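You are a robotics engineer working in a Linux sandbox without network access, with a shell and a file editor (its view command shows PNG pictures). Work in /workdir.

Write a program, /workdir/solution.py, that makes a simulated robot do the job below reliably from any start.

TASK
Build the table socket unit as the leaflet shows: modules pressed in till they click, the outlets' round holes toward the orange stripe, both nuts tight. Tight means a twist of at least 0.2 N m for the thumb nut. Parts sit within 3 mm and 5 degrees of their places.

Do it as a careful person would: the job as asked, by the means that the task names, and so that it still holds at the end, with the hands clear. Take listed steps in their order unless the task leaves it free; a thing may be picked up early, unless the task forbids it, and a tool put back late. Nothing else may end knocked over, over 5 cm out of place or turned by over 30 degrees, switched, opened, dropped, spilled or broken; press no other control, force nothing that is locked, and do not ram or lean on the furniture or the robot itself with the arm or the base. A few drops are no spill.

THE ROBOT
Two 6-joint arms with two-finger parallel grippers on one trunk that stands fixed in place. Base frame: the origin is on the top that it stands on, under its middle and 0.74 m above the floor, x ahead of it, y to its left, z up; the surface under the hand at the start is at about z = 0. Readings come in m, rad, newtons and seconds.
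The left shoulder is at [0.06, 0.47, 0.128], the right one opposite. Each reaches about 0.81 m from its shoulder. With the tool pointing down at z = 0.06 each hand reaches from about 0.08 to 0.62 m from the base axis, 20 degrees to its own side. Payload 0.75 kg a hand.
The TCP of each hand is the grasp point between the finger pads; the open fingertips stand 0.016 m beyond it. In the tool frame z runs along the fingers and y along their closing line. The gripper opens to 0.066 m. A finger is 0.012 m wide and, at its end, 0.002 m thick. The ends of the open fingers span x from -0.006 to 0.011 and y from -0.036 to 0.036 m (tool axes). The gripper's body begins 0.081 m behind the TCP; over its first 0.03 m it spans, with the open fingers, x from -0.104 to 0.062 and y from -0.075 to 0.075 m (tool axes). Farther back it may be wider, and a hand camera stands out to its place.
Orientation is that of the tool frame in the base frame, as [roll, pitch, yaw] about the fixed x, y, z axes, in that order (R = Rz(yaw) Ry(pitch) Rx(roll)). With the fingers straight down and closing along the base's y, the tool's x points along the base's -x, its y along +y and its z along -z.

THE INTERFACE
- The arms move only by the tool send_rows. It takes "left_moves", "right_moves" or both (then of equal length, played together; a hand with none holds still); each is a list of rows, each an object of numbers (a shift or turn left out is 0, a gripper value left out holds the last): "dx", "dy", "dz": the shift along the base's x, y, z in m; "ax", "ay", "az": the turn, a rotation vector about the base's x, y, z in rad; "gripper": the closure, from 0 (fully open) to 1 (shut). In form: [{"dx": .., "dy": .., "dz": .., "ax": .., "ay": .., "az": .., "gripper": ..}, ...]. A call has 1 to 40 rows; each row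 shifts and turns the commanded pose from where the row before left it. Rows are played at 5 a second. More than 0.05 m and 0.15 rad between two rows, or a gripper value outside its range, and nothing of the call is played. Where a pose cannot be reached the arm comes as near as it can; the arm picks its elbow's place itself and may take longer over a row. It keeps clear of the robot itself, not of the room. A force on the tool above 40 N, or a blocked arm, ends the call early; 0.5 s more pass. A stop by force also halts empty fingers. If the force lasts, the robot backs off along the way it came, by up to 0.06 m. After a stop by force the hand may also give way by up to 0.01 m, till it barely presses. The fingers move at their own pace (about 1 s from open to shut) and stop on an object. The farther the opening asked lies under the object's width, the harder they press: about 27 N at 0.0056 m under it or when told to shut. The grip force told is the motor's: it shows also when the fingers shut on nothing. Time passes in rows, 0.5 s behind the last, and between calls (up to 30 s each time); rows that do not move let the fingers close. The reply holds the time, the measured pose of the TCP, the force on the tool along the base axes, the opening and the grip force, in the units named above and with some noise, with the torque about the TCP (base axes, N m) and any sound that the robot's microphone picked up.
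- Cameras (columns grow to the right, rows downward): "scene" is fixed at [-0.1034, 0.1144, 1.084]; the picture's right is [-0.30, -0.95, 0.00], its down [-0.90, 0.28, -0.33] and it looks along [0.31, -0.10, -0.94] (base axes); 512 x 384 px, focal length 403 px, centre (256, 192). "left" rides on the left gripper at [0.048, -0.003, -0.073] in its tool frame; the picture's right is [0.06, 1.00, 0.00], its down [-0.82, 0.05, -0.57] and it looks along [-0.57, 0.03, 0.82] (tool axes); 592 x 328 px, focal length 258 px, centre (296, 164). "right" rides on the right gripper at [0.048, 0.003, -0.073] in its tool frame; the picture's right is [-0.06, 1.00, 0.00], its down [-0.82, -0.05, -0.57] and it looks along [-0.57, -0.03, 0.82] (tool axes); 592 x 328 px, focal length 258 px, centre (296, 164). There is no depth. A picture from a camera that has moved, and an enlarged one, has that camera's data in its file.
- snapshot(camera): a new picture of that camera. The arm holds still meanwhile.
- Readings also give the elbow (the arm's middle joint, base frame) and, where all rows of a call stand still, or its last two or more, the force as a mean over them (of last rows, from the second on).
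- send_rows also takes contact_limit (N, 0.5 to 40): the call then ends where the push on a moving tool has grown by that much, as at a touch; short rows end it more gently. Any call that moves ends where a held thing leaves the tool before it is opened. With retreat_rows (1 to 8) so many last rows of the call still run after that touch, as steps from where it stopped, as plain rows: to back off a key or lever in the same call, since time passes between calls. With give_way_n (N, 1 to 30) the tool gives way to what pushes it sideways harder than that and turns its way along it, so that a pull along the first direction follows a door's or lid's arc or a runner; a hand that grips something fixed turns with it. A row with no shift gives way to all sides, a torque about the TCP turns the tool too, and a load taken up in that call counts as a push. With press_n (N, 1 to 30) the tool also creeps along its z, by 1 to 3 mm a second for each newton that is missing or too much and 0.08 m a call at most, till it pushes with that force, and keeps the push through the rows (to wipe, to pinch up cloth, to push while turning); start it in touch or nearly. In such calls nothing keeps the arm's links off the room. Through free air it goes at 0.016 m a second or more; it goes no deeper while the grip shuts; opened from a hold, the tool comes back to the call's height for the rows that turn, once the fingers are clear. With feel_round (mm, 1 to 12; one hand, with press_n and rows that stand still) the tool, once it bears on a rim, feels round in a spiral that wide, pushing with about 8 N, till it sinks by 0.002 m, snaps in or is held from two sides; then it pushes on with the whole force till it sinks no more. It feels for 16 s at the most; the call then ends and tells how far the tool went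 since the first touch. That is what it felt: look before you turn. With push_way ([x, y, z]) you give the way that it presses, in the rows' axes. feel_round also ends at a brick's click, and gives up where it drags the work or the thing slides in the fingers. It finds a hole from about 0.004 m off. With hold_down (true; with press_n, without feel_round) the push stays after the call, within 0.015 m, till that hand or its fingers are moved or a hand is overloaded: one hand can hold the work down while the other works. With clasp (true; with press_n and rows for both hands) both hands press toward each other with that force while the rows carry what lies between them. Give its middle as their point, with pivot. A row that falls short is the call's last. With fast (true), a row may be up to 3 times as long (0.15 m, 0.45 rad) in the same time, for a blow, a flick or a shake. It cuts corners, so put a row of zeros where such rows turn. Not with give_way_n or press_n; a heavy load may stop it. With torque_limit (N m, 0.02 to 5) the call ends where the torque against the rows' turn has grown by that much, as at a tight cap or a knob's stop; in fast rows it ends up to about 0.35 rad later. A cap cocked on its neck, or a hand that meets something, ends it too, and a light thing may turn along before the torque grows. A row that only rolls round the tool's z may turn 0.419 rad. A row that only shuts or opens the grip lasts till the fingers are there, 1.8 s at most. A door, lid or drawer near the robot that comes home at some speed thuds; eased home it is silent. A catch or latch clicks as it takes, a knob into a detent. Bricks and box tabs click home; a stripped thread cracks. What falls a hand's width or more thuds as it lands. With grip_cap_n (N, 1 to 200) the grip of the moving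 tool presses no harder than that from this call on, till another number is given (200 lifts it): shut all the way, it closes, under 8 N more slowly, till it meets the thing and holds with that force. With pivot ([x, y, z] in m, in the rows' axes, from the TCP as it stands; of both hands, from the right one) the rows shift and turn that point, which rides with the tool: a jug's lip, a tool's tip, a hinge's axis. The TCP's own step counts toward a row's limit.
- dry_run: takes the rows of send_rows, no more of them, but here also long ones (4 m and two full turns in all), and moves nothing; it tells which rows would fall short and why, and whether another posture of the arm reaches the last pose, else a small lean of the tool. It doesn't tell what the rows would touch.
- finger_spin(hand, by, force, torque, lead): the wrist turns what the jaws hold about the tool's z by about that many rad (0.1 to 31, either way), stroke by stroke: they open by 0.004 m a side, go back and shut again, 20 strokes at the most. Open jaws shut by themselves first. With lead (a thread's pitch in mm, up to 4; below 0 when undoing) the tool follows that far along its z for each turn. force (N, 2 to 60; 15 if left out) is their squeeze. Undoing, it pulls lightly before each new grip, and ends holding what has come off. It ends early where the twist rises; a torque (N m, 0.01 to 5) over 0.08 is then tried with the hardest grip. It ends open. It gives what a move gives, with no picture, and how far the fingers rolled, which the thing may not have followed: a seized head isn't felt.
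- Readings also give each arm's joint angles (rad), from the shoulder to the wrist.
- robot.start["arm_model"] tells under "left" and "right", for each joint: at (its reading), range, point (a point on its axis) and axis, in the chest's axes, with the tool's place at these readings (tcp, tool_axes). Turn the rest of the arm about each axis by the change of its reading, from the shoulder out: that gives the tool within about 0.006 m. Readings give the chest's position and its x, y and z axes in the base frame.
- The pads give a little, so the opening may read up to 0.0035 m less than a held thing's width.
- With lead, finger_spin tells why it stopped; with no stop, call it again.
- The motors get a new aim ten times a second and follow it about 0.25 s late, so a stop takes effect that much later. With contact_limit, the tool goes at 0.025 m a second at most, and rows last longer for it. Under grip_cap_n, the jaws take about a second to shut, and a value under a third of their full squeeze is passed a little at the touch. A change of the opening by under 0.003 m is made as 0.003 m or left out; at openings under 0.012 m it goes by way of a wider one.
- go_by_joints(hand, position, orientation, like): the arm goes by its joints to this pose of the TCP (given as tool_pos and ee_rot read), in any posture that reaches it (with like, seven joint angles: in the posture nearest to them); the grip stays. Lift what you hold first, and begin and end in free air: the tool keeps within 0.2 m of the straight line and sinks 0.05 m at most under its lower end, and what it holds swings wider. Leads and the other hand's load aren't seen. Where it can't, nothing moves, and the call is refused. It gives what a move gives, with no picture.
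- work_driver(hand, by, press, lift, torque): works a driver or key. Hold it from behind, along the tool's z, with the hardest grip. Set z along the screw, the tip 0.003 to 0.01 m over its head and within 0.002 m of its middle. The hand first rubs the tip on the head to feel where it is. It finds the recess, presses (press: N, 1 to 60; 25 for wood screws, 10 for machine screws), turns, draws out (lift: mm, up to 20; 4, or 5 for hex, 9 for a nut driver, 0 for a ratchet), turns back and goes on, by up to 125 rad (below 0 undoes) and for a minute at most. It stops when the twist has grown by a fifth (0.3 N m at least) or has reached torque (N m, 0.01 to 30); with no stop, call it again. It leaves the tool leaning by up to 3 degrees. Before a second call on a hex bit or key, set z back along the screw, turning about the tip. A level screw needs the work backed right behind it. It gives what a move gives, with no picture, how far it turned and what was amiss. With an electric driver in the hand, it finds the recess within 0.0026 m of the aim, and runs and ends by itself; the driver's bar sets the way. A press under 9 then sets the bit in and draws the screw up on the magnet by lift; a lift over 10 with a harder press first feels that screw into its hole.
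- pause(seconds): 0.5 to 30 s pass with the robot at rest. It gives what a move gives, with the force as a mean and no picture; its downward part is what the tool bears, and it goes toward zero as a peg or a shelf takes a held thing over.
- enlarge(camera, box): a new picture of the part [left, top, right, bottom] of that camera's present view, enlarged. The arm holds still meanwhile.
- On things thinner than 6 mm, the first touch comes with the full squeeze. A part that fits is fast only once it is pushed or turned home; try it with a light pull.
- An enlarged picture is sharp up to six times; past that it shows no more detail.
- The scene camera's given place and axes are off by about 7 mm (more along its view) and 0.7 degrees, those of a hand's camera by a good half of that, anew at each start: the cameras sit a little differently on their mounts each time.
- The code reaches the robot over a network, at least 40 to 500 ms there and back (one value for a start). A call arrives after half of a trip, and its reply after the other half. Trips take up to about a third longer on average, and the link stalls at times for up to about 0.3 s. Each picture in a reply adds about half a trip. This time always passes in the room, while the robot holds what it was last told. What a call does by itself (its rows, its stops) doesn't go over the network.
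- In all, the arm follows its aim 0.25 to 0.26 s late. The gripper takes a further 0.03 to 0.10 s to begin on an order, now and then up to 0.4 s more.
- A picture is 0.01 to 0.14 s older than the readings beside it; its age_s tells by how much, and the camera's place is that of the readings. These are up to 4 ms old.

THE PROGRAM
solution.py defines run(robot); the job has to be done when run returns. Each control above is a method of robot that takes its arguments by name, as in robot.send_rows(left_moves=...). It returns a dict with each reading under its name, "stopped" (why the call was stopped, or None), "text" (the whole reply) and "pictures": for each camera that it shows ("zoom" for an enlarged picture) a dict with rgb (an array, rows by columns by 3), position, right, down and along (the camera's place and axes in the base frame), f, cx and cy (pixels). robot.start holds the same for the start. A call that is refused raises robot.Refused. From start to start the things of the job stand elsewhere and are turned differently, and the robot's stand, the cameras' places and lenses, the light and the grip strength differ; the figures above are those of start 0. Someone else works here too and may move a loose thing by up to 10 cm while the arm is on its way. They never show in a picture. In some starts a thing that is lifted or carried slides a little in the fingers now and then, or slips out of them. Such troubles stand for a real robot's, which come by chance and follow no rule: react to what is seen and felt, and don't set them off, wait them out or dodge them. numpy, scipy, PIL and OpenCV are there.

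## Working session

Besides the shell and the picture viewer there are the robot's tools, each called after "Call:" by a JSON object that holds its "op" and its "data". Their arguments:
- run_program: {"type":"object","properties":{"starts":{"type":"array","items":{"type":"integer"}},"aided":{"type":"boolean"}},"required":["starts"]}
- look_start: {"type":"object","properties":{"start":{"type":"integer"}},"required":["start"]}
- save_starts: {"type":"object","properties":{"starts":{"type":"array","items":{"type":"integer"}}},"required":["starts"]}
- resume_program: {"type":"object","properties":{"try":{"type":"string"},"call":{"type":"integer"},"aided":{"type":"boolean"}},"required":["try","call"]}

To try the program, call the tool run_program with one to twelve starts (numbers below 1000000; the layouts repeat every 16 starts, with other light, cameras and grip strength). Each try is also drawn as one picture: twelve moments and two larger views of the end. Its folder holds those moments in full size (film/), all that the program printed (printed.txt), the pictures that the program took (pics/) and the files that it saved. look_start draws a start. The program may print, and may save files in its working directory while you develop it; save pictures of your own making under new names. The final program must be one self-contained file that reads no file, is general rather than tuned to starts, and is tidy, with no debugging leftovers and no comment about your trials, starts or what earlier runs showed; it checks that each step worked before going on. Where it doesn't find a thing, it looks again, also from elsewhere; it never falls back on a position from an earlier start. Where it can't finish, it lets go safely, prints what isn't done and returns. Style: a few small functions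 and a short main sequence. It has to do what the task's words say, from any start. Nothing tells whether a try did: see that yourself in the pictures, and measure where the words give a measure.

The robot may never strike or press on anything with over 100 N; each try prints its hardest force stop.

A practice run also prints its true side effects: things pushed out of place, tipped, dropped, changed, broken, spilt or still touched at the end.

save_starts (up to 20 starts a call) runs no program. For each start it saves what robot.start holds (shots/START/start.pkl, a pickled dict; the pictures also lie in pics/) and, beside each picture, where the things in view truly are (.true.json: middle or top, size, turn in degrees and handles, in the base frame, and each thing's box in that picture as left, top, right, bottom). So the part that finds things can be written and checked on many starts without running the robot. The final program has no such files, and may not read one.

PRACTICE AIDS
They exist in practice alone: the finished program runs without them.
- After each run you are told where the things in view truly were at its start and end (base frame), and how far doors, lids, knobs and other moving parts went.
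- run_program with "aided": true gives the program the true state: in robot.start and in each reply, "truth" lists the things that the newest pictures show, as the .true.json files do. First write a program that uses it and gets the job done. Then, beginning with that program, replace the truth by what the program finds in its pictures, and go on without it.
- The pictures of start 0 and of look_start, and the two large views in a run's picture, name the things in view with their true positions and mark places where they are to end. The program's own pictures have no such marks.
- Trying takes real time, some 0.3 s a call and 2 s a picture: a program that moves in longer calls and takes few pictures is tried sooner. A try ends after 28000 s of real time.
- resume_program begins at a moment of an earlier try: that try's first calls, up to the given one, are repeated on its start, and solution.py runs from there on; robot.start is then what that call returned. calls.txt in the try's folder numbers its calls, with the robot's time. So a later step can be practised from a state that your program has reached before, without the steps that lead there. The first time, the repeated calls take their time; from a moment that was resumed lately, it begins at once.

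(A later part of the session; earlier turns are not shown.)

View /workdir/dev/m0.png

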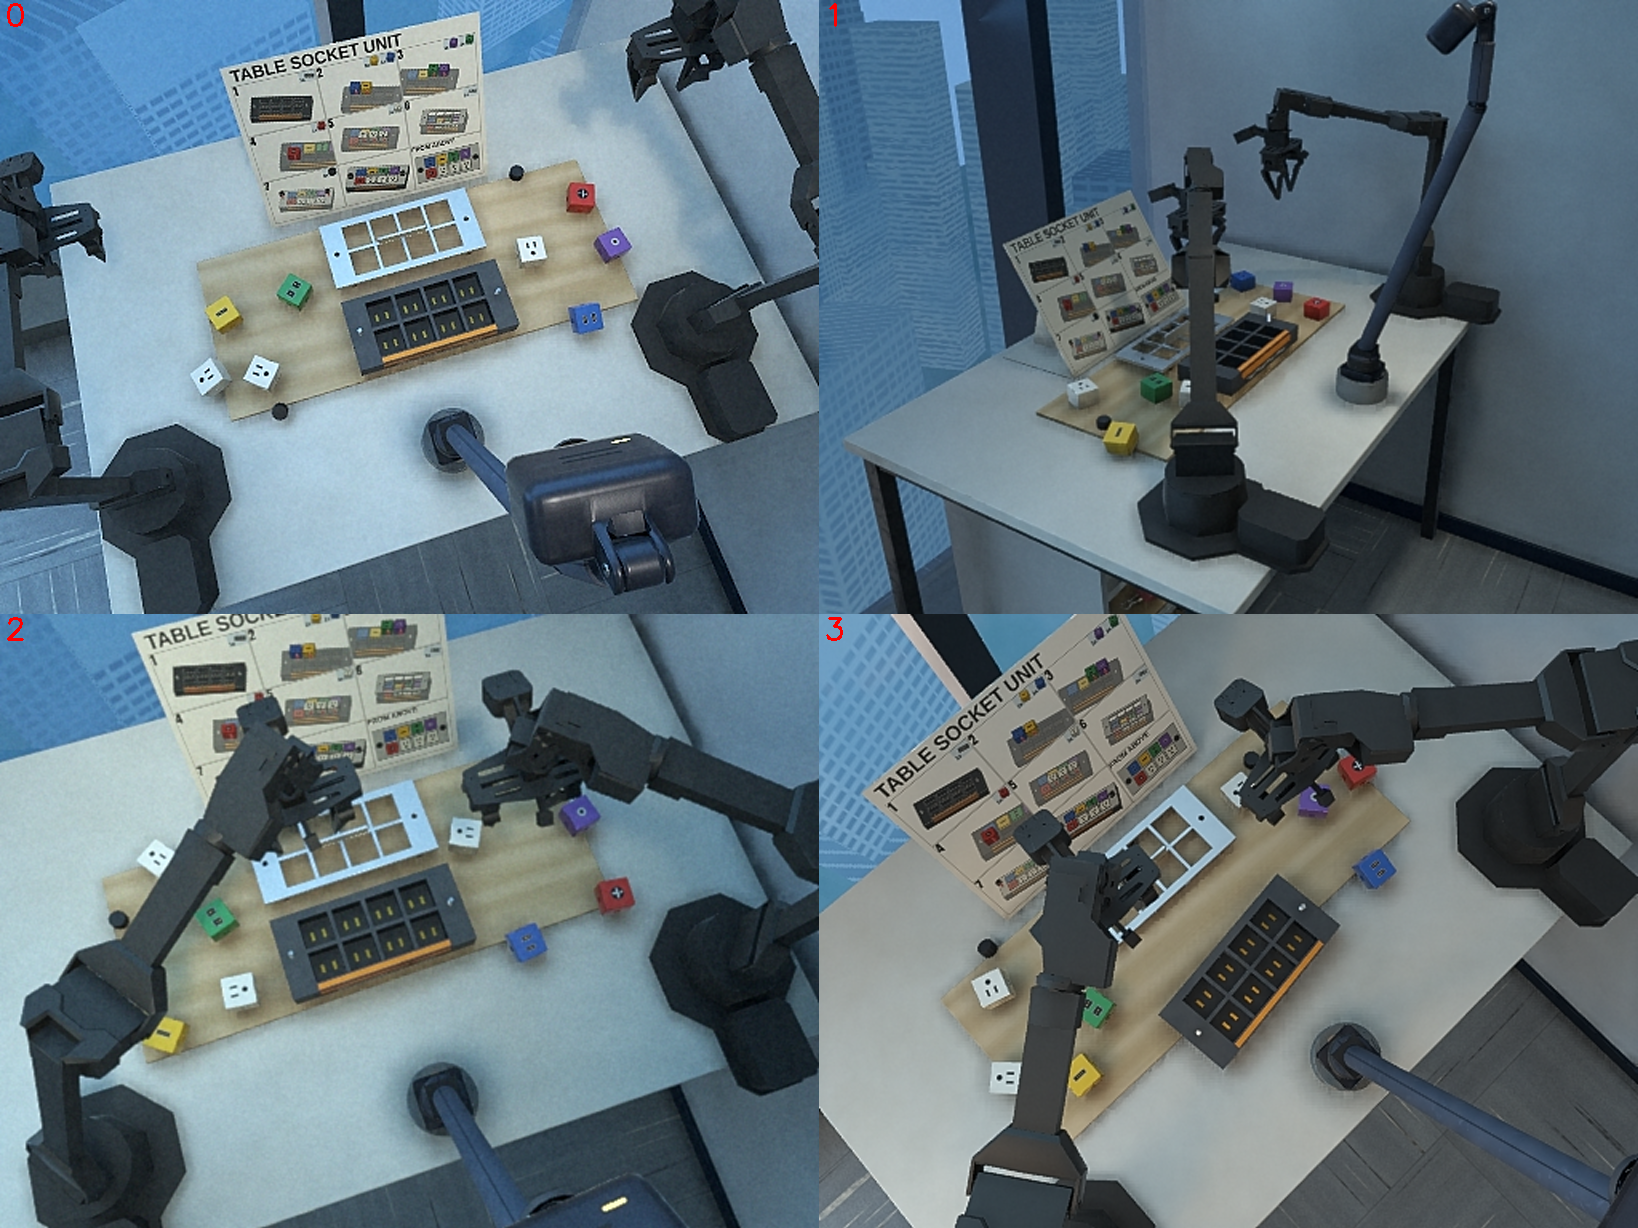

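View /workdir/dev/m1.png

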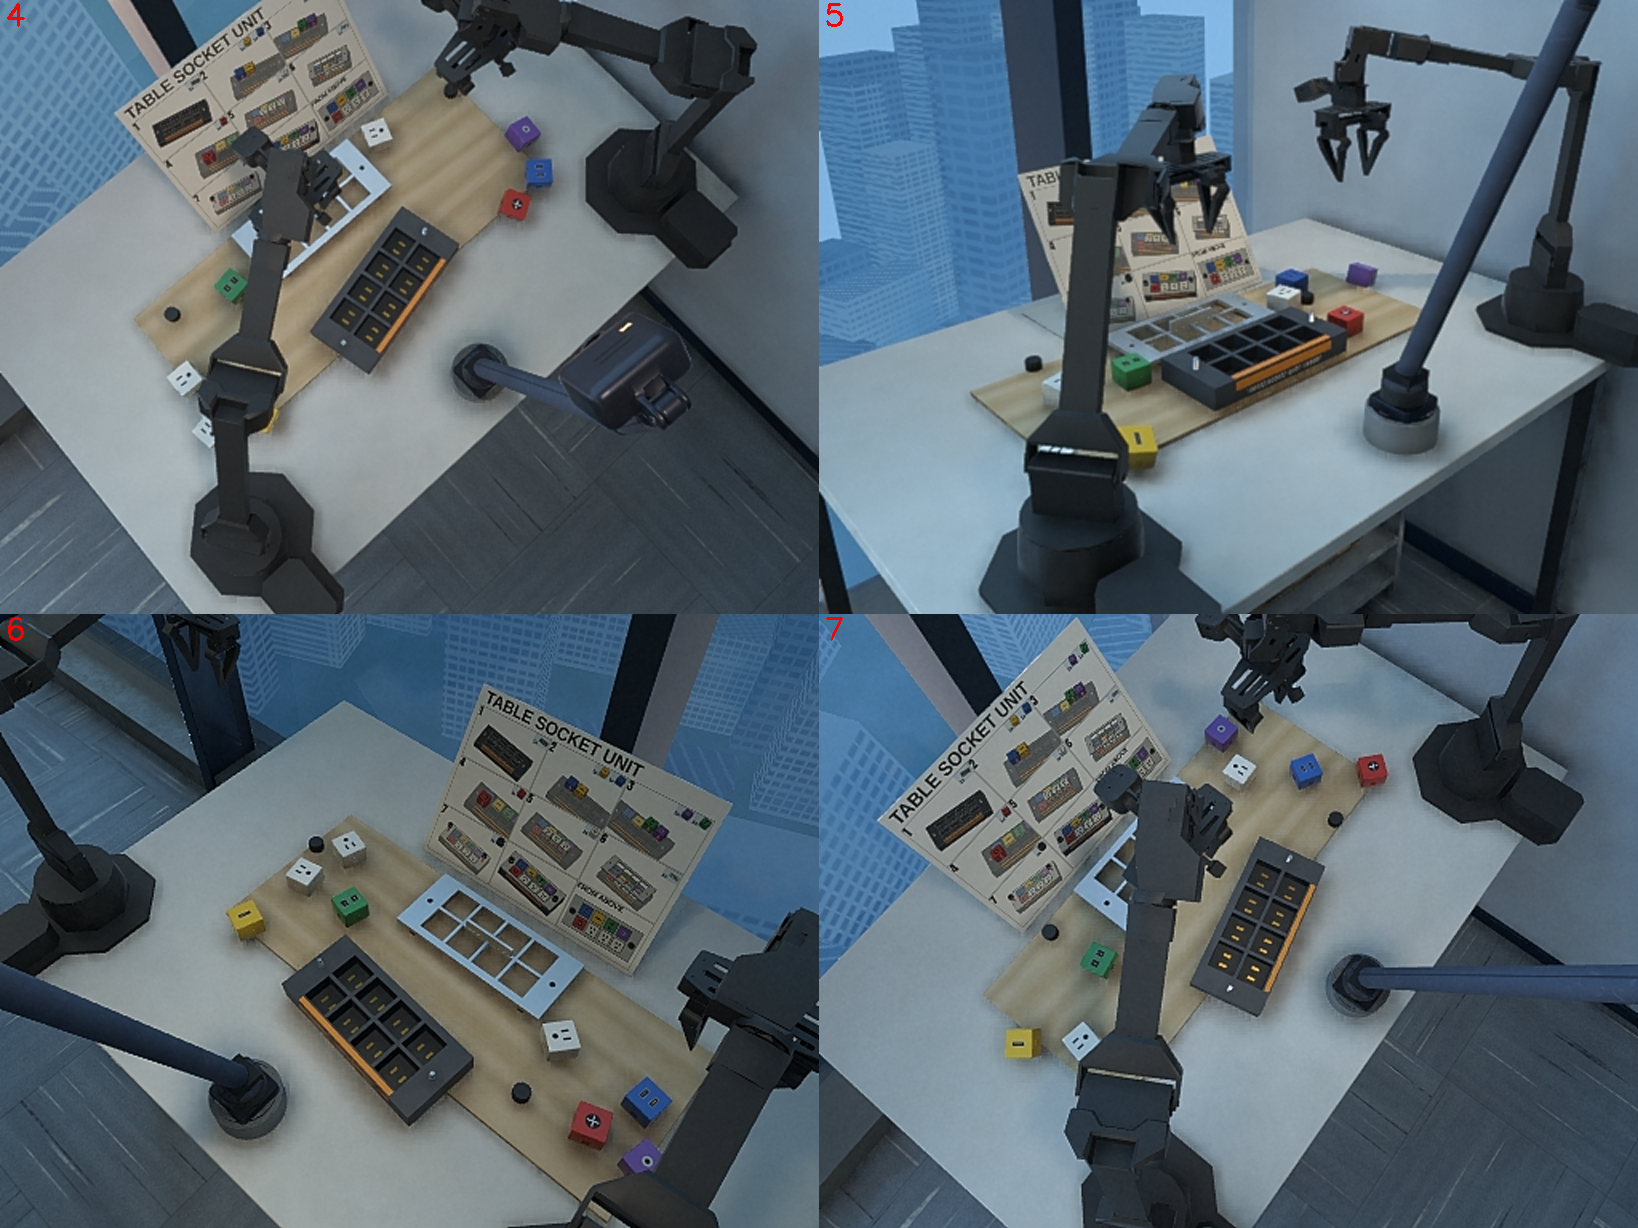

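View /workdir/dev/m2.png

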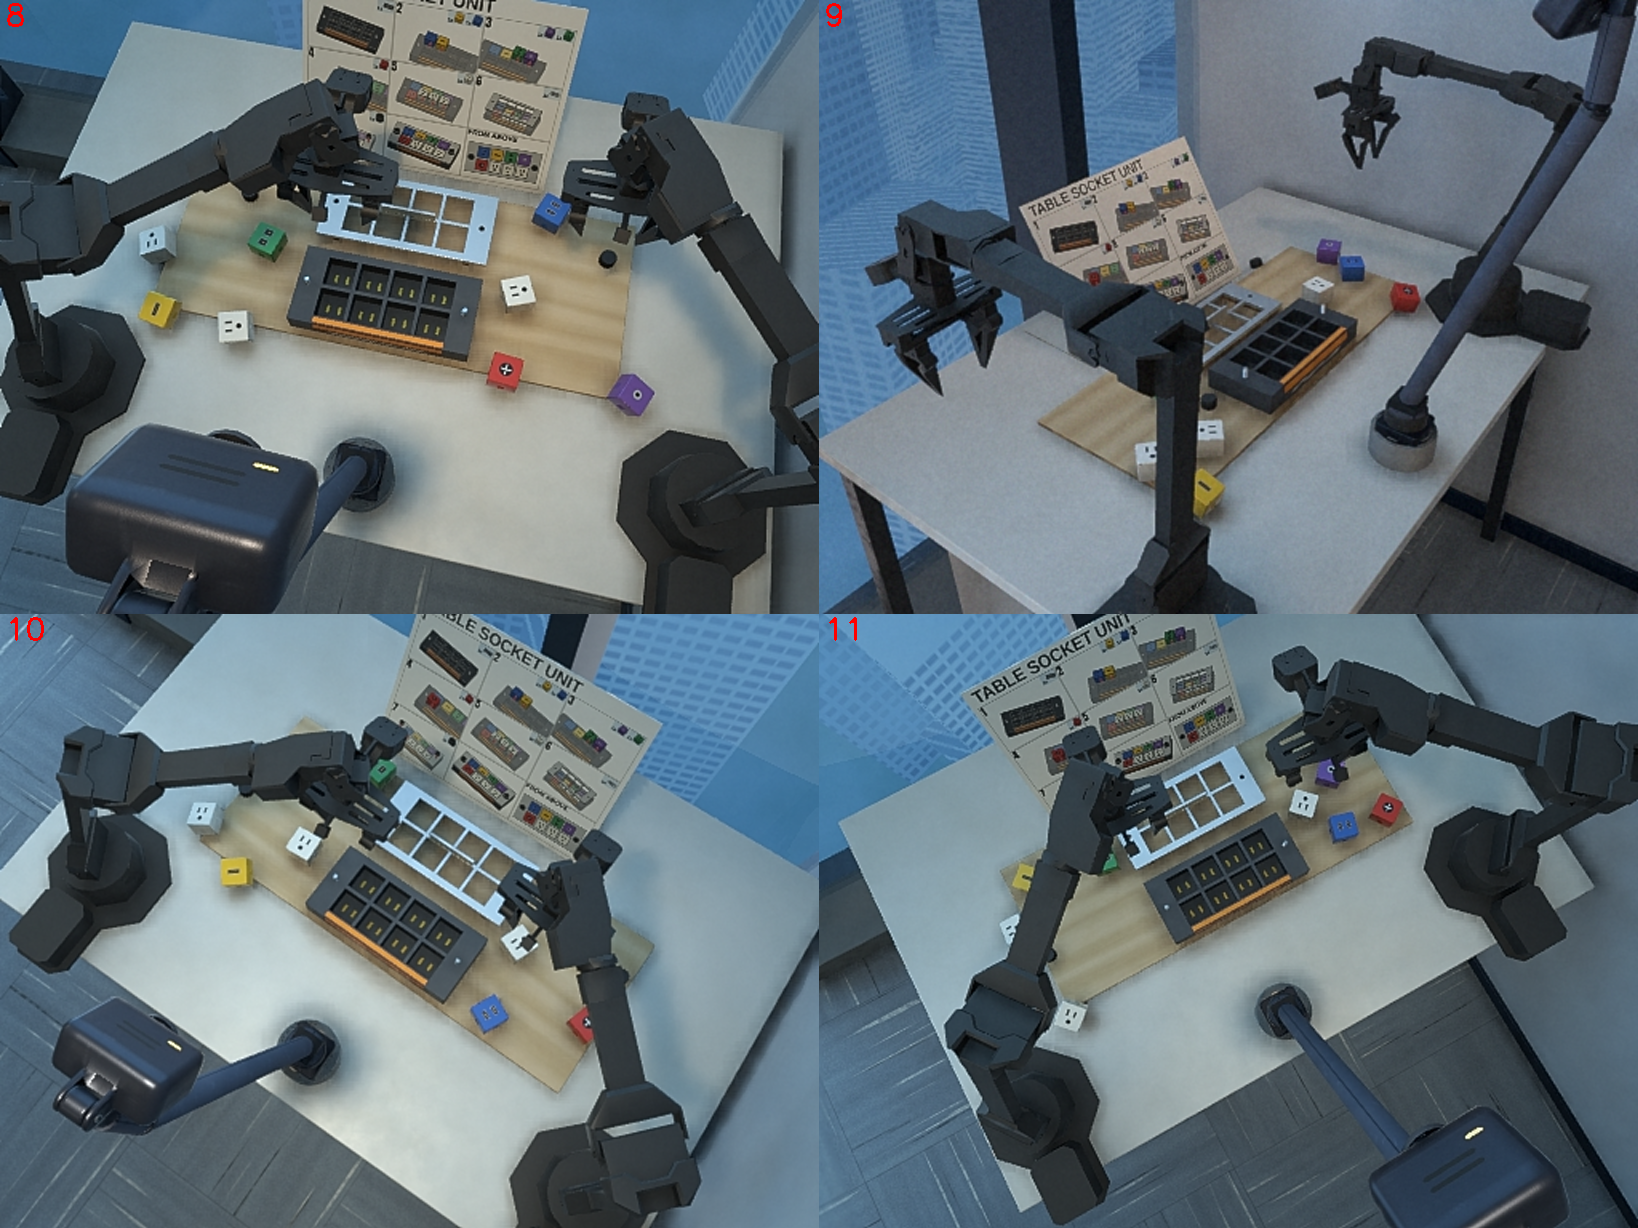

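```bash
cd /workdir; cat > dev/tt.py <<'E'
import json
for s in range(16):
    seen={}
    for c in ('scene','left','right'):
        for t in json.load(open(f'shots/{s}/pics/000_{c}.true.json'))['things']:
            seen[(t['name'],tuple(t['centre']))]=t
    print('--',s)
    print('; '.join(f"{t['name'].replace(' module','').replace('socket ','')} {t['centre'][0]:.3f},{t['centre'][1]:.3f},{t['centre'][2]:.3f} y{t['yaw']:.0f}"+(f" T{t['tilt']}" if t['tilt'] else '') for k,t in sorted(seen.items())))
    if s==1:
        for k,t in seen.items():
            if 'leaf' in k[0] or 'board' in k[0]: print(t)
E
python3 dev/tt.py
```

```text
-- 0
audio 0.244,-0.384,0.027 y99; charger 0.132,-0.287,0.025 y176 T23; face plate 0.373,-0.028,0.030 y-90; fuse 0.350,-0.365,0.027 y158; network 0.323,0.183,0.027 y-136; outlet 0.197,0.269,0.027 y-39; outlet 0.217,0.353,0.024 y-162 T16; outlet 0.275,-0.238,0.027 y-98; housing 0.212,-0.028,0.038 y-90; thumb nut 0.131,0.259,0.014 y167 T28; thumb nut 0.439,-0.274,0.018 y-166; video 0.318,0.310,0.027 y109
-- 1
audio 0.332,-0.298,0.027 y113; charger 0.449,-0.305,0.027 y69; face plate 0.423,0.022,0.030 y-90; fuse 0.220,-0.251,0.027 y-9; network 0.325,0.232,0.027 y-104; outlet 0.252,0.215,0.027 y115; outlet 0.325,-0.188,0.027 y-98; outlet 0.432,0.320,0.027 y67; housing 0.262,0.022,0.038 y-90; kit board 0.340,0.022,0.009 y-90; unit leaflet 0.616,0.045,0.133 y-89; thumb nut 0.345,0.367,0.018 y105; thumb nut 0.468,-0.201,0.018 y53; video 0.278,0.401,0.025 y-75 T19
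{'name': 'socket kit board', 'centre': [0.34, 0.022, 0.009], 'size': [0.74, 0.3, 0.017], 'yaw': -90.0, 'tilt': 0, 'foot_top_z': [0.0, 0.017], 'box': [231, 0, 592, 158]}
{'name': 'socket unit leaflet', 'centre': [0.616, 0.045, 0.133], 'size': [0.42, 0.193, 0.265], 'yaw': -89.0, 'tilt': 0, 'foot_top_z': [0.0, 0.265], 'box': [341, 168, 592, 328]}
-- 2
audio 0.342,-0.344,0.027 y102; charger 0.177,-0.193,0.023 y97 T15; face plate 0.421,0.024,0.030 y-89; fuse 0.202,-0.345,0.027 y174; network 0.351,0.236,0.027 y110; outlet 0.233,0.230,0.027 y-5; outlet 0.365,-0.161,0.027 y153; outlet 0.469,0.297,0.027 y126; housing 0.260,0.020,0.038 y-89; kit board 0.338,0.022,0.009 y-89; unit leaflet 0.623,0.000,0.133 y-90; thumb nut 0.400,0.380,0.018 y42; thumb nut 0.457,-0.275,0.018 y-3; video 0.206,0.345,0.027 y-124
-- 3
audio 0.319,-0.250,0.027 y131; charger 0.174,-0.240,0.023 y-94 T17; face plate 0.423,0.022,0.030 y-90; fuse 0.309,-0.338,0.027 y-14; network 0.310,0.224,0.027 y-77; outlet 0.320,0.383,0.027 y136; outlet 0.410,-0.173,0.027 y178; outlet 0.438,0.316,0.027 y74; housing 0.191,0.014,0.036 y-83 T5; kit board 0.340,0.022,0.009 y-90; unit leaflet 0.615,0.029,0.133 y-89; thumb nut 0.442,-0.230,0.018 y2; thumb nut 0.499,0.286,0.014 y26 T29; video 0.249,0.302,0.027 y-90
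-- 4
audio 0.271,-0.365,0.023 y-96 T17; charger 0.194,-0.331,0.027 y-130; face plate 0.423,0.022,0.030 y-90; fuse 0.181,-0.257,0.025 y31 T16; network 0.408,0.220,0.027 y-171; outlet 0.237,0.406,0.024 y-81 T16; outlet 0.333,0.385,0.027 y0; outlet 0.450,-0.162,0.027 y-20; housing 0.220,0.022,0.038 y-77; kit board 0.340,0.022,0.009 y-90; unit leaflet 0.607,-0.032,0.133 y-91; thumb nut 0.428,-0.329,0.018 y150; thumb nut 0.445,0.333,0.018 y89; video 0.196,0.329,0.027 y22
-- 5
audio 0.372,-0.359,0.025 y-163 T16; charger 0.429,-0.226,0.027 y-175; face plate 0.423,0.022,0.030 y-90; fuse 0.251,-0.172,0.027 y91; network 0.349,0.198,0.027 y176; outlet 0.224,0.402,0.025 y-176 T20; outlet 0.367,0.303,0.027 y15; outlet 0.382,-0.157,0.027 y-167; housing 0.262,0.022,0.038 y-90; kit board 0.340,0.022,0.009 y-90; unit leaflet 0.605,-0.020,0.133 y-89; thumb nut 0.377,-0.212,0.018 y-176; thumb nut 0.486,0.286,0.018 y-136; video 0.184,0.311,0.026 y-26 T19
-- 6
audio 0.273,-0.457,0.027 y75; charger 0.350,-0.416,0.027 y169; face plate 0.425,-0.091,0.030 y-90; fuse 0.273,-0.376,0.027 y-162; network 0.328,0.119,0.027 y-104; outlet 0.323,0.220,0.027 y10; outlet 0.351,-0.275,0.027 y-131; outlet 0.416,0.207,0.027 y162; housing 0.196,-0.057,0.036 y-97 T4; thumb nut 0.254,-0.278,0.018 y178; thumb nut 0.394,0.266,0.018 y-93; video 0.198,0.227,0.027 y161
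-- 7
audio 0.469,-0.237,0.027 y88; charger 0.298,-0.268,0.027 y-30; face plate 0.423,0.022,0.030 y-90; fuse 0.204,-0.342,0.027 y48; network 0.365,0.228,0.027 y12; outlet 0.210,0.302,0.027 y159; outlet 0.298,0.345,0.027 y-10; outlet 0.392,-0.192,0.027 y92; housing 0.191,0.018,0.036 y-77 T6; kit board 0.340,0.022,0.009 y-90; unit leaflet 0.611,0.065,0.133 y-89; thumb nut 0.202,-0.228,0.018 y-144; thumb nut 0.468,0.242,0.018 y180; video 0.375,0.406,0.024 y-142 T13
-- 8
audio 0.197,-0.363,0.024 y66 T21; charger 0.472,-0.206,0.027 y-111; face plate 0.423,0.022,0.030 y-90; fuse 0.191,-0.176,0.027 y-95; network 0.325,0.232,0.027 y-104; outlet 0.176,0.239,0.024 y16 T15; outlet 0.284,0.405,0.024 y114 T15; outlet 0.319,-0.174,0.027 y23; housing 0.262,0.022,0.038 y-90; kit board 0.340,0.022,0.009 y-90; unit leaflet 0.615,0.022,0.133 y-90; thumb nut 0.411,0.291,0.018 y-90; thumb nut 0.415,-0.307,0.018 y109; video 0.178,0.363,0.024 y-10 T17
-- 9
audio 0.391,-0.443,0.027 y20; charger 0.317,-0.408,0.027 y-50; face plate 0.423,-0.078,0.030 y-90; fuse 0.181,-0.373,0.025 y128 T16; outlet 0.233,0.181,0.027 y131; outlet 0.268,0.269,0.027 y-133; outlet 0.325,-0.288,0.027 y-98; housing 0.262,-0.078,0.038 y-90; kit board 0.340,-0.078,0.009 y-90; thumb nut 0.294,0.100,0.018 y3; thumb nut 0.500,-0.332,0.014 y-170 T26; video 0.173,0.275,0.023 y1 T16
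-- 10
audio 0.442,-0.221,0.027 y-114; charger 0.212,-0.204,0.027 y-116; face plate 0.413,0.001,0.030 y-92; fuse 0.286,-0.342,0.027 y72; network 0.466,0.188,0.027 y-10; outlet 0.224,0.383,0.026 y-64 T18; outlet 0.277,0.211,0.027 y-87; outlet 0.336,-0.181,0.027 y68; housing 0.252,0.005,0.038 y-92; kit board 0.330,0.003,0.009 y-92; unit leaflet 0.615,0.022,0.133 y-90; thumb nut 0.310,0.363,0.018 y100; thumb nut 0.387,-0.349,0.018 y97; video 0.177,0.279,0.025 y-55 T15
-- 11
audio 0.348,-0.299,0.027 y-133; charger 0.242,-0.266,0.027 y-16; face plate 0.423,-0.028,0.030 y-90; fuse 0.232,-0.354,0.027 y34; network 0.403,0.156,0.027 y-10; outlet 0.179,0.338,0.025 y-139 T15; outlet 0.315,-0.222,0.027 y44; outlet 0.365,0.354,0.024 y-5 T18; housing 0.262,-0.028,0.038 y-90; kit board 0.340,-0.028,0.009 y-90; unit leaflet 0.612,-0.002,0.133 y-88; thumb nut 0.297,0.328,0.018 y154; thumb nut 0.428,-0.331,0.018 y-75; video 0.437,0.293,0.027 y-138
-- 12
audio 0.393,-0.431,0.027 y125; charger 0.242,-0.285,0.027 y6; face plate 0.420,-0.070,0.030 y-89; fuse 0.474,-0.383,0.027 y87; network 0.317,0.137,0.027 y-103; outlet 0.181,0.306,0.025 y-63 T23; outlet 0.358,-0.260,0.027 y-125; outlet 0.457,0.239,0.027 y76; housing 0.259,-0.074,0.038 y-89; kit board 0.337,-0.072,0.009 y-89; unit leaflet 0.617,-0.054,0.133 y-89; thumb nut 0.388,-0.366,0.018 y128; thumb nut 0.406,0.160,0.018 y-89; video 0.210,0.118,0.027 y-5
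-- 13
audio 0.481,-0.251,0.027 y-117; charger 0.178,-0.203,0.025 y-134 T14; face plate 0.423,0.022,0.030 y-90; fuse 0.239,-0.329,0.027 y163; network 0.325,0.232,0.027 y-104; outlet 0.320,0.404,0.024 y119 T15; outlet 0.335,-0.180,0.027 y-132; outlet 0.418,0.340,0.027 y3; housing 0.190,0.097,0.036 y-77 T6; kit board 0.340,0.022,0.009 y-90; unit leaflet 0.617,0.031,0.133 y-90; thumb nut 0.248,0.384,0.018 y75; thumb nut 0.414,-0.260,0.018 y68; video 0.217,0.289,0.027 y-2
-- 14
audio 0.477,-0.284,0.027 y-54; charger 0.287,-0.274,0.027 y106; face plate 0.420,0.021,0.030 y-90; fuse 0.209,-0.321,0.027 y111; network 0.344,0.231,0.027 y174; outlet 0.237,0.232,0.027 y-6; outlet 0.321,-0.188,0.027 y-98; outlet 0.438,0.276,0.027 y-45; housing 0.229,0.037,0.038 y105; kit board 0.337,0.022,0.009 y-90; unit leaflet 0.615,0.022,0.133 y-90; thumb nut 0.223,0.400,0.014 y175 T31; thumb nut 0.385,-0.342,0.018 y106; video 0.441,0.362,0.027 y113
-- 15
audio 0.394,-0.329,0.027 y-177; charger 0.198,-0.185,0.027 y26; face plate 0.417,0.032,0.030 y-90; fuse 0.199,-0.313,0.027 y160; network 0.407,0.218,0.027 y180; outlet 0.202,0.338,0.027 y-91; outlet 0.369,0.329,0.027 y1; outlet 0.421,-0.176,0.027 y79; housing 0.197,0.040,0.036 y-130 T2; kit board 0.334,0.031,0.009 y-90; unit leaflet 0.606,-0.019,0.133 y-91; thumb nut 0.446,0.338,0.018 y24; thumb nut 0.447,-0.268,0.018 y-72; video 0.318,0.410,0.025 y-174 T20
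```

```bash
cd /workdir; cat > solution.py <<'E'
import numpy as np
from PIL import Image
def run(robot):
    print(robot.start.keys())
    print([m for m in dir(robot) if not m.startswith('_')])
    def z(name,box):
        r=robot.enlarge(camera='scene',box=box)
        p=r['pictures']['zoom']
        print(name,p['rgb'].shape,{k:v for k,v in p.items() if k!='rgb'})
        Image.fromarray(p['rgb']).save(name+'.png')
        return r
    r=z('leaf',[130,0,310,145])
    print(r['text'])
    z('l1',[135,30,220,94]);z('l2',[215,15,300,79]);z('l3',[150,80,235,144]);z('l4',[220,65,305,129])
    z('housing',[205,150,335,245])
    z('plate',[195,105,315,190])
    z('mods',[110,170,200,270])
    z('mods2',[310,100,400,210])
    print(robot.start.get('truth'))
E
```

```text
(no output)
```

Call:
{"op": "run_program", "data": {"starts": [0], "aided": true}}

```text
start 0: the program ran to its end; ended at 5 s after 9 calls; force stops 0; side effects: none; picture: runs/003_start0/film.png
truly, at the start (base frame, m): socket housing middle [0.212, -0.028, 0.038], turned -90.0 degrees; face plate middle [0.373, -0.028, 0.03], turned -90.0 degrees; fuse module middle [0.35, -0.365, 0.027], turned 158.0 degrees; outlet module middle [0.197, 0.269, 0.027], turned -39.0 degrees; outlet module middle [0.275, -0.238, 0.027], turned -98.0 degrees; outlet module middle [0.217, 0.353, 0.024], turned -162.0 degrees; charger module middle [0.132, -0.287, 0.025], turned 176.0 degrees; video module middle [0.318, 0.31, 0.027], turned 109.0 degrees; network module middle [0.323, 0.183, 0.027], turned -136.0 degrees; audio module middle [0.244, -0.384, 0.027], turned 99.0 degrees; thumb nut middle [0.131, 0.259, 0.014], turned 167.0 degrees; thumb nut middle [0.439, -0.274, 0.018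], turned -166.0 degrees
truly, at the end (base frame, m): socket housing middle [0.212, -0.028, 0.038], turned -90.0 degrees; face plate middle [0.373, -0.028, 0.03], turned -90.0 degrees; fuse module middle [0.35, -0.365, 0.027], turned 158.0 degrees; outlet module middle [0.197, 0.269, 0.027], turned -39.0 degrees; outlet module middle [0.275, -0.238, 0.027], turned -98.0 degrees; outlet module middle [0.217, 0.353, 0.024], turned -162.0 degrees; charger module middle [0.132, -0.287, 0.025], turned 176.0 degrees; video module middle [0.318, 0.31, 0.027], turned 109.0 degrees; network module middle [0.323, 0.183, 0.027], turned -136.0 degrees; audio module middle [0.244, -0.384, 0.027], turned 99.0 degrees; thumb nut middle [0.131, 0.259, 0.014], turned 167.0 degrees; thumb nut middle [0.439, -0.274, 0.018], turned -166.0 degrees
position': array([-0.1034,  0.1144,  1.084 ]), 'right': array([-0.3009, -0.9536,  0.    ]), 'down': array([-0.9012,  0.2844, -0.327 ]), 'along': array([ 0.3118, -0.0984, -0.945 ]), 'f': 1720.1, 'cx': 260.3, 'cy': 381.9, 'age_s': 0.113}
mods (384, 512, 3) {'position': array([-0.1034,  0.1144,  1.084 ]), 'right': array([-0.3009, -0.9536,  0.    ]), 'down': array([-0.9012,  0.2844, -0.327 ]), 'along': array([ 0.3118, -0.0984, -0.945 ]), 'f': 1548.1, 'cx': 643.8, 'cy': 84.5, 'age_s': 0.106}
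mods2 (384, 512, 3) {'position': array([-0.1034,  0.1144,  1.084 ]), 'right': array([-0.3009, -0.9536,  0.    ]), 'down': array([-0.9012,  0.2844, -0.327 ]), 'along': array([ 0.3118, -0.0984, -0.945 ]), 'f': 1407.4, 'cx': -89.6, 'cy': 321.2, 'age_s': 0.121}
[{'name': 'socket housing', 'centre': [0.212, -0.028, 0.038], 'size': [0.28, 0.125, 0.057], 'yaw': -90.0, 'tilt': 0, 'foot_top_z': [0.009, 0.066]}, {'name': 'face plate', 'centre': [0.373, -0.028, 0.03], 'size': [0.28, 0.125, 0.026], 'yaw': -90.0, 'tilt': 0, 'foot_top_z': [0.017, 0.043]}, {'name': 'fuse module', 'centre': [0.35, -0.365, 0.027], 'size': [0.045, 0.045, 0.036], 'yaw': 158.0, 'tilt': 0, 'foot_top_z': [0.009, 0.045]}, {'name': 'outlet module', 'centre': [0.197, 0.269, 0.027], 'size': [0.045, 0.045, 0.036], 'yaw': -39.0, 'tilt': 0, 'foot_top_z': [0.009, 0.045]}, {'name': 'outlet module', 'centre': [0.275, -0.238, 0.027], 'size': [0.045, 0.045, 0.036], 'yaw': -98.0, 'tilt': 0, 'foot_top_z': [0.009, 0.045]}, {'name': 'outlet module', 'centre': [0.217, 0.353, 0.024], 'size': [0.045, 0.045, 0.036], 'yaw': -162.0, 'tilt': 16, 'foot_top_z': [-0.001, 0.05]}, {'name': 'charger module', 'centre': [0.132, -0.287, 0.025], 'size': [0.045, 0.045, 0.036], 'yaw': 176.0, 'tilt': 23, 'foot_top_z': [-0.001, 0.051]}, {'name': 'video module', 'centre': [0.318, 0.31, 0.027], 'size': [0.045, 0.045, 0.036], 'yaw': 109.0, 'tilt': 0, 'foot_top_z': [0.009, 0.045]}, {'name': 'network module', 'centre': [0.323, 0.183, 0.027], 'size': [0.045, 0.045, 0.036], 'yaw': -136.0, 'tilt': 0, 'foot_top_z': [0.009, 0.045]}, {'name': 'audio module', 'centre': [0.244, -0.384, 0.027], 'size': [0.045, 0.045, 0.036], 'yaw': 99.0, 'tilt': 0, 'foot_top_z': [0.009, 0.045]}, {'name': 'thumb nut', 'centre': [0.131, 0.259, 0.014], 'size': [0.027, 0.027, 0.018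], 'yaw': 167.0, 'tilt': 28, 'foot_top_z': [-0.001, 0.029]}, {'name': 'thumb nut', 'centre': [0.439, -0.274, 0.018], 'size': [0.027, 0.027, 0.018], 'yaw': -166.0, 'tilt': 0, 'foot_top_z': [0.009, 0.027]}]
```

View /workdir/dev/m3.png

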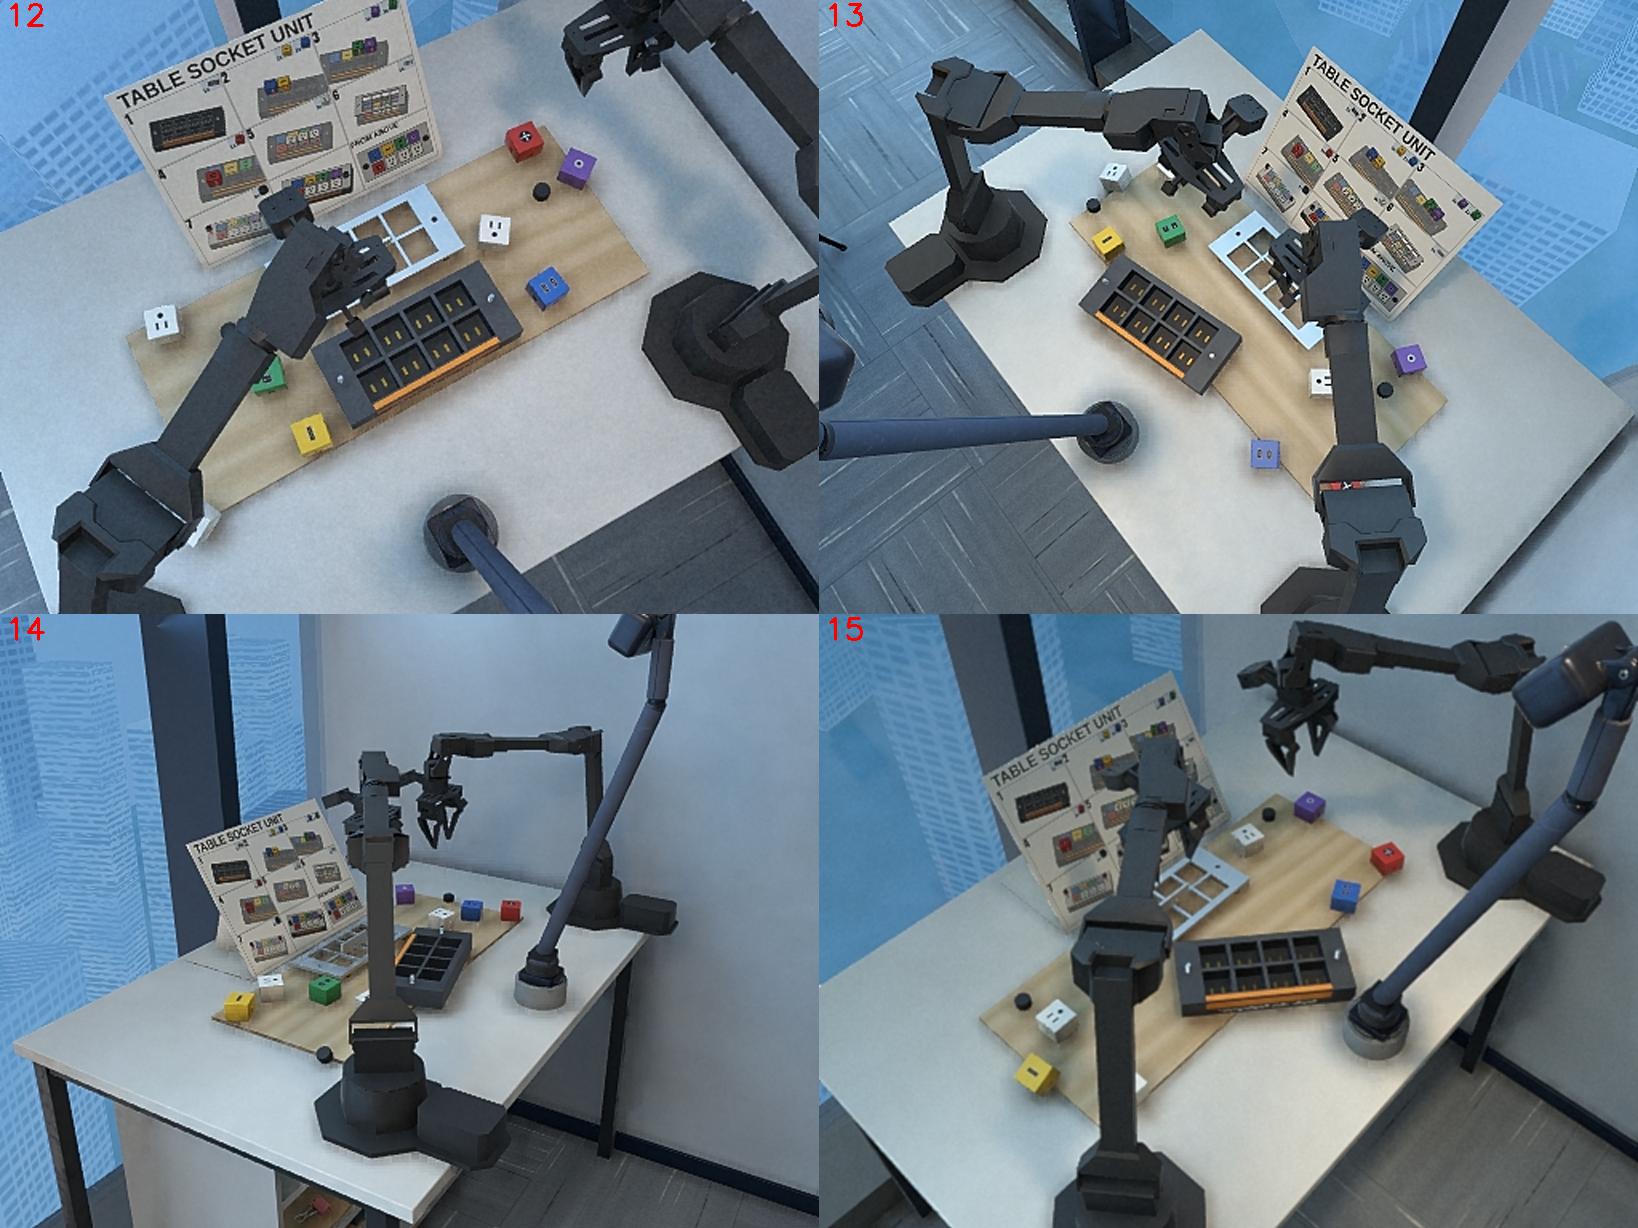

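```bash
cd /workdir; ls runs/003_start0 runs/003_start0/*; head -c 2500 runs/003_start0/printed.txt; cat runs/003_start0/calls.txt; cat > dev/tile.py <<'E'
import sys, numpy as np, cv2
out=sys.argv[1]; cols=int(sys.argv[2]); sc=float(sys.argv[3]); fs=sys.argv[4:]
ims=[cv2.imread(f) for f in fs]
ims=[cv2.resize(i,None,fx=sc,fy=sc,interpolation=cv2.INTER_CUBIC if sc>1 else cv2.INTER_AREA) for i in ims]
h=max(i.shape[0] for i in ims); w=max(i.shape[1] for i in ims)
rows=(len(ims)+cols-1)//cols
C=np.zeros((rows*h,cols*w,3),np.uint8)
for k,(i,f) in enumerate(zip(ims,fs)):
    y,x=(k//cols)*h,(k%cols)*w
    C[y:y+i.shape[0],x:x+i.shape[1]]=i
    cv2.putText(C,f.split('/')[-1][:-4],(x+3,y+i.shape[0]-5),0,0.45,(0,255,255),1)
cv2.imwrite(out,C)
E
cd runs/003_start0; python3 ../../dev/tile.py ../../dev/a.png 2 1.5 l1.png l2.png l3.png l4.png;  python3 ../../dev/tile.py ../../dev/b.png 2 1.5 housing.png plate.png mods.png mods2.png
```

```text
runs/003_start0/calls.txt
runs/003_start0/film.png
runs/003_start0/housing.png
runs/003_start0/l1.png
runs/003_start0/l2.png
runs/003_start0/l3.png
runs/003_start0/l4.png
runs/003_start0/leaf.png
runs/003_start0/mods.png
runs/003_start0/mods2.png
runs/003_start0/plate.png
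runs/003_start0/printed.txt
runs/003_start0/solution.py

runs/003_start0:
calls.txt
film
film.png
housing.png
l1.png
l2.png
l3.png
l4.png
leaf.png
mods.png
mods2.png
pics
plate.png
printed.txt
solution.py

runs/003_start0/film:
00_0s.png
01_0s.png
02_0s.png
03_0s.png
04_0s.png
05_0s.png
06_5s.png
07_5s.png
08_5s.png
09_5s.png
10_5s.png
11_5s.png

runs/003_start0/pics:
000_left.json
000_left.png
000_right.json
000_right.png
000_scene.json
000_scene.png
001_zoom.json
001_zoom.png
002_zoom.json
002_zoom.png
003_zoom.json
003_zoom.png
004_zoom.json
004_zoom.png
005_zoom.json
005_zoom.png
006_zoom.json
006_zoom.png
007_zoom.json
007_zoom.png
008_zoom.json
008_zoom.png
009_zoom.json
009_zoom.png
dict_keys(['stopped', 'text', 'clock', 'left_tool_pos', 'left_ee_rot', 'left_ft_force', 'left_wrist_torque', 'left_width', 'left_gripper_force', 'left_joint angles', 'left_elbow', 'right_tool_pos', 'right_ee_rot', 'right_ft_force', 'right_wrist_torque', 'right_width', 'right_gripper_force', 'right_joint angles', 'right_elbow', 'chest position', 'chest axes', 'truth', 'pictures', 'arm_model'])
['Refused', 'start']
leaf (384, 512, 3) {'position': array([-0.1034,  0.1144,  1.084 ]), 'right': array([-0.3009, -0.9536,  0.    ]), 'down': array([-0.9012,  0.2844, -0.327 ]), 'along': array([ 0.3118, -0.0984, -0.945 ]), 'f': 1067.7, 'cx': 351.3, 'cy': 508.5, 'age_s': 0.132}
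2.65 times; it has an f, cx and cy of its own
l1 (384, 512, 3) {'position': array([-0.1034,  0.1144,  1.084 ]), 'right': array([-0.3009, -0.9536,  0.    ]), 'down': array([-0.9012,  0.2844, -0.327 ]), 'along': array([ 0.3118, -0.0984, -0.945 ]), 'f': 2418.9, 'cx': 727.0, 'cy': 972.0, 'age_s': 0.114}
l2 (384, 512, 3) {'position': array([-0.1034,  0.1144,  1.084 ]), 'right': array([-0.3009, -0.9536,  0.    ]), 'down': array([-0.9012,  0.2844, -0.327 ]), 'along': array([ 0.3118, -0.0984, -0.945 ]), 'f': 2418.9, 'cx': 247.0, 'cy': 1062.0, 'age_s': 0.123}
l3 (384, 512, 3) {'position': array([-0.1034,  0.1144,  1.084 ]), 'right': array([-0.3009, -0.9536,  0.    ]), 'down': array([-0.9012,  0.2844, -0.327 ]), 'along': array([ 0.3118, -0.0984, -0.945 ]), 'f': 2418.9, 'cx': 637.0, 'cy': 672.0, 'age_s': 0.119}
l4 (384, 512, 3) {'position': array([-0.1034,  0.1144,  1.084 ]), 'right': array([-0.3009, -0.9536,  0.    ]), 'down': array([-0.9012,  0.2844, -0.327 ]), 'along': array([ 0.3118, -0.0984, -0.945 ]), 'f': 2418.9, 'cx': 217.0, 'cy': 762.0, 'age_s': 0.101}
housing (384, 512, 3) {'position': array([-0.1034,  0.1144,  1.084 ]), 'right': array([-0.3009, -0.9536,  0.    ]), 'down': array([-0.9012,  0.2844, -0.327 ]), 'along': array([ 0.3118, -0.0984, -0.945 ]), 'f': 1587.8, 'cx': 200.9, 'cy': 170.3, 'age_s': 0.131}
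plate (384, 512, 3) {'position': array([-0.1034,  0.1144,  1.084 ]), 'right': array([-0.3009, -0.9536,  0.    ]), 'down': array([-0.9012,  0.2844, -0.327 ]), 'along': array([ 0.3118, -0.0984, -0.945 ]), 'f': 1720.1, 'cx': 260.3, 'cy': 381.9, 'age_s': 0.113}
mods (384, 512, 3) {'position': array([-0.1034,  0.1144,  1.084 ]), 'right': array([-0.3009, -0.9536,  0.    ]), 'down': array([-0.9012,  0.2844, -0.327 ]), 'along': array([ 0.3118, -0.0984, -0.945 ]), 'f': 1548.1, 'cx': 643.8, 'cy': 84.5, '1 0.2 s enlarge
2 0.8 s enlarge
3 1.4 s enlarge
4 1.9 s enlarge
5 2.5 s enlarge
6 3.0 s enlarge
7 3.6 s enlarge
8 4.1 s enlarge
9 4.7 s enlarge
```

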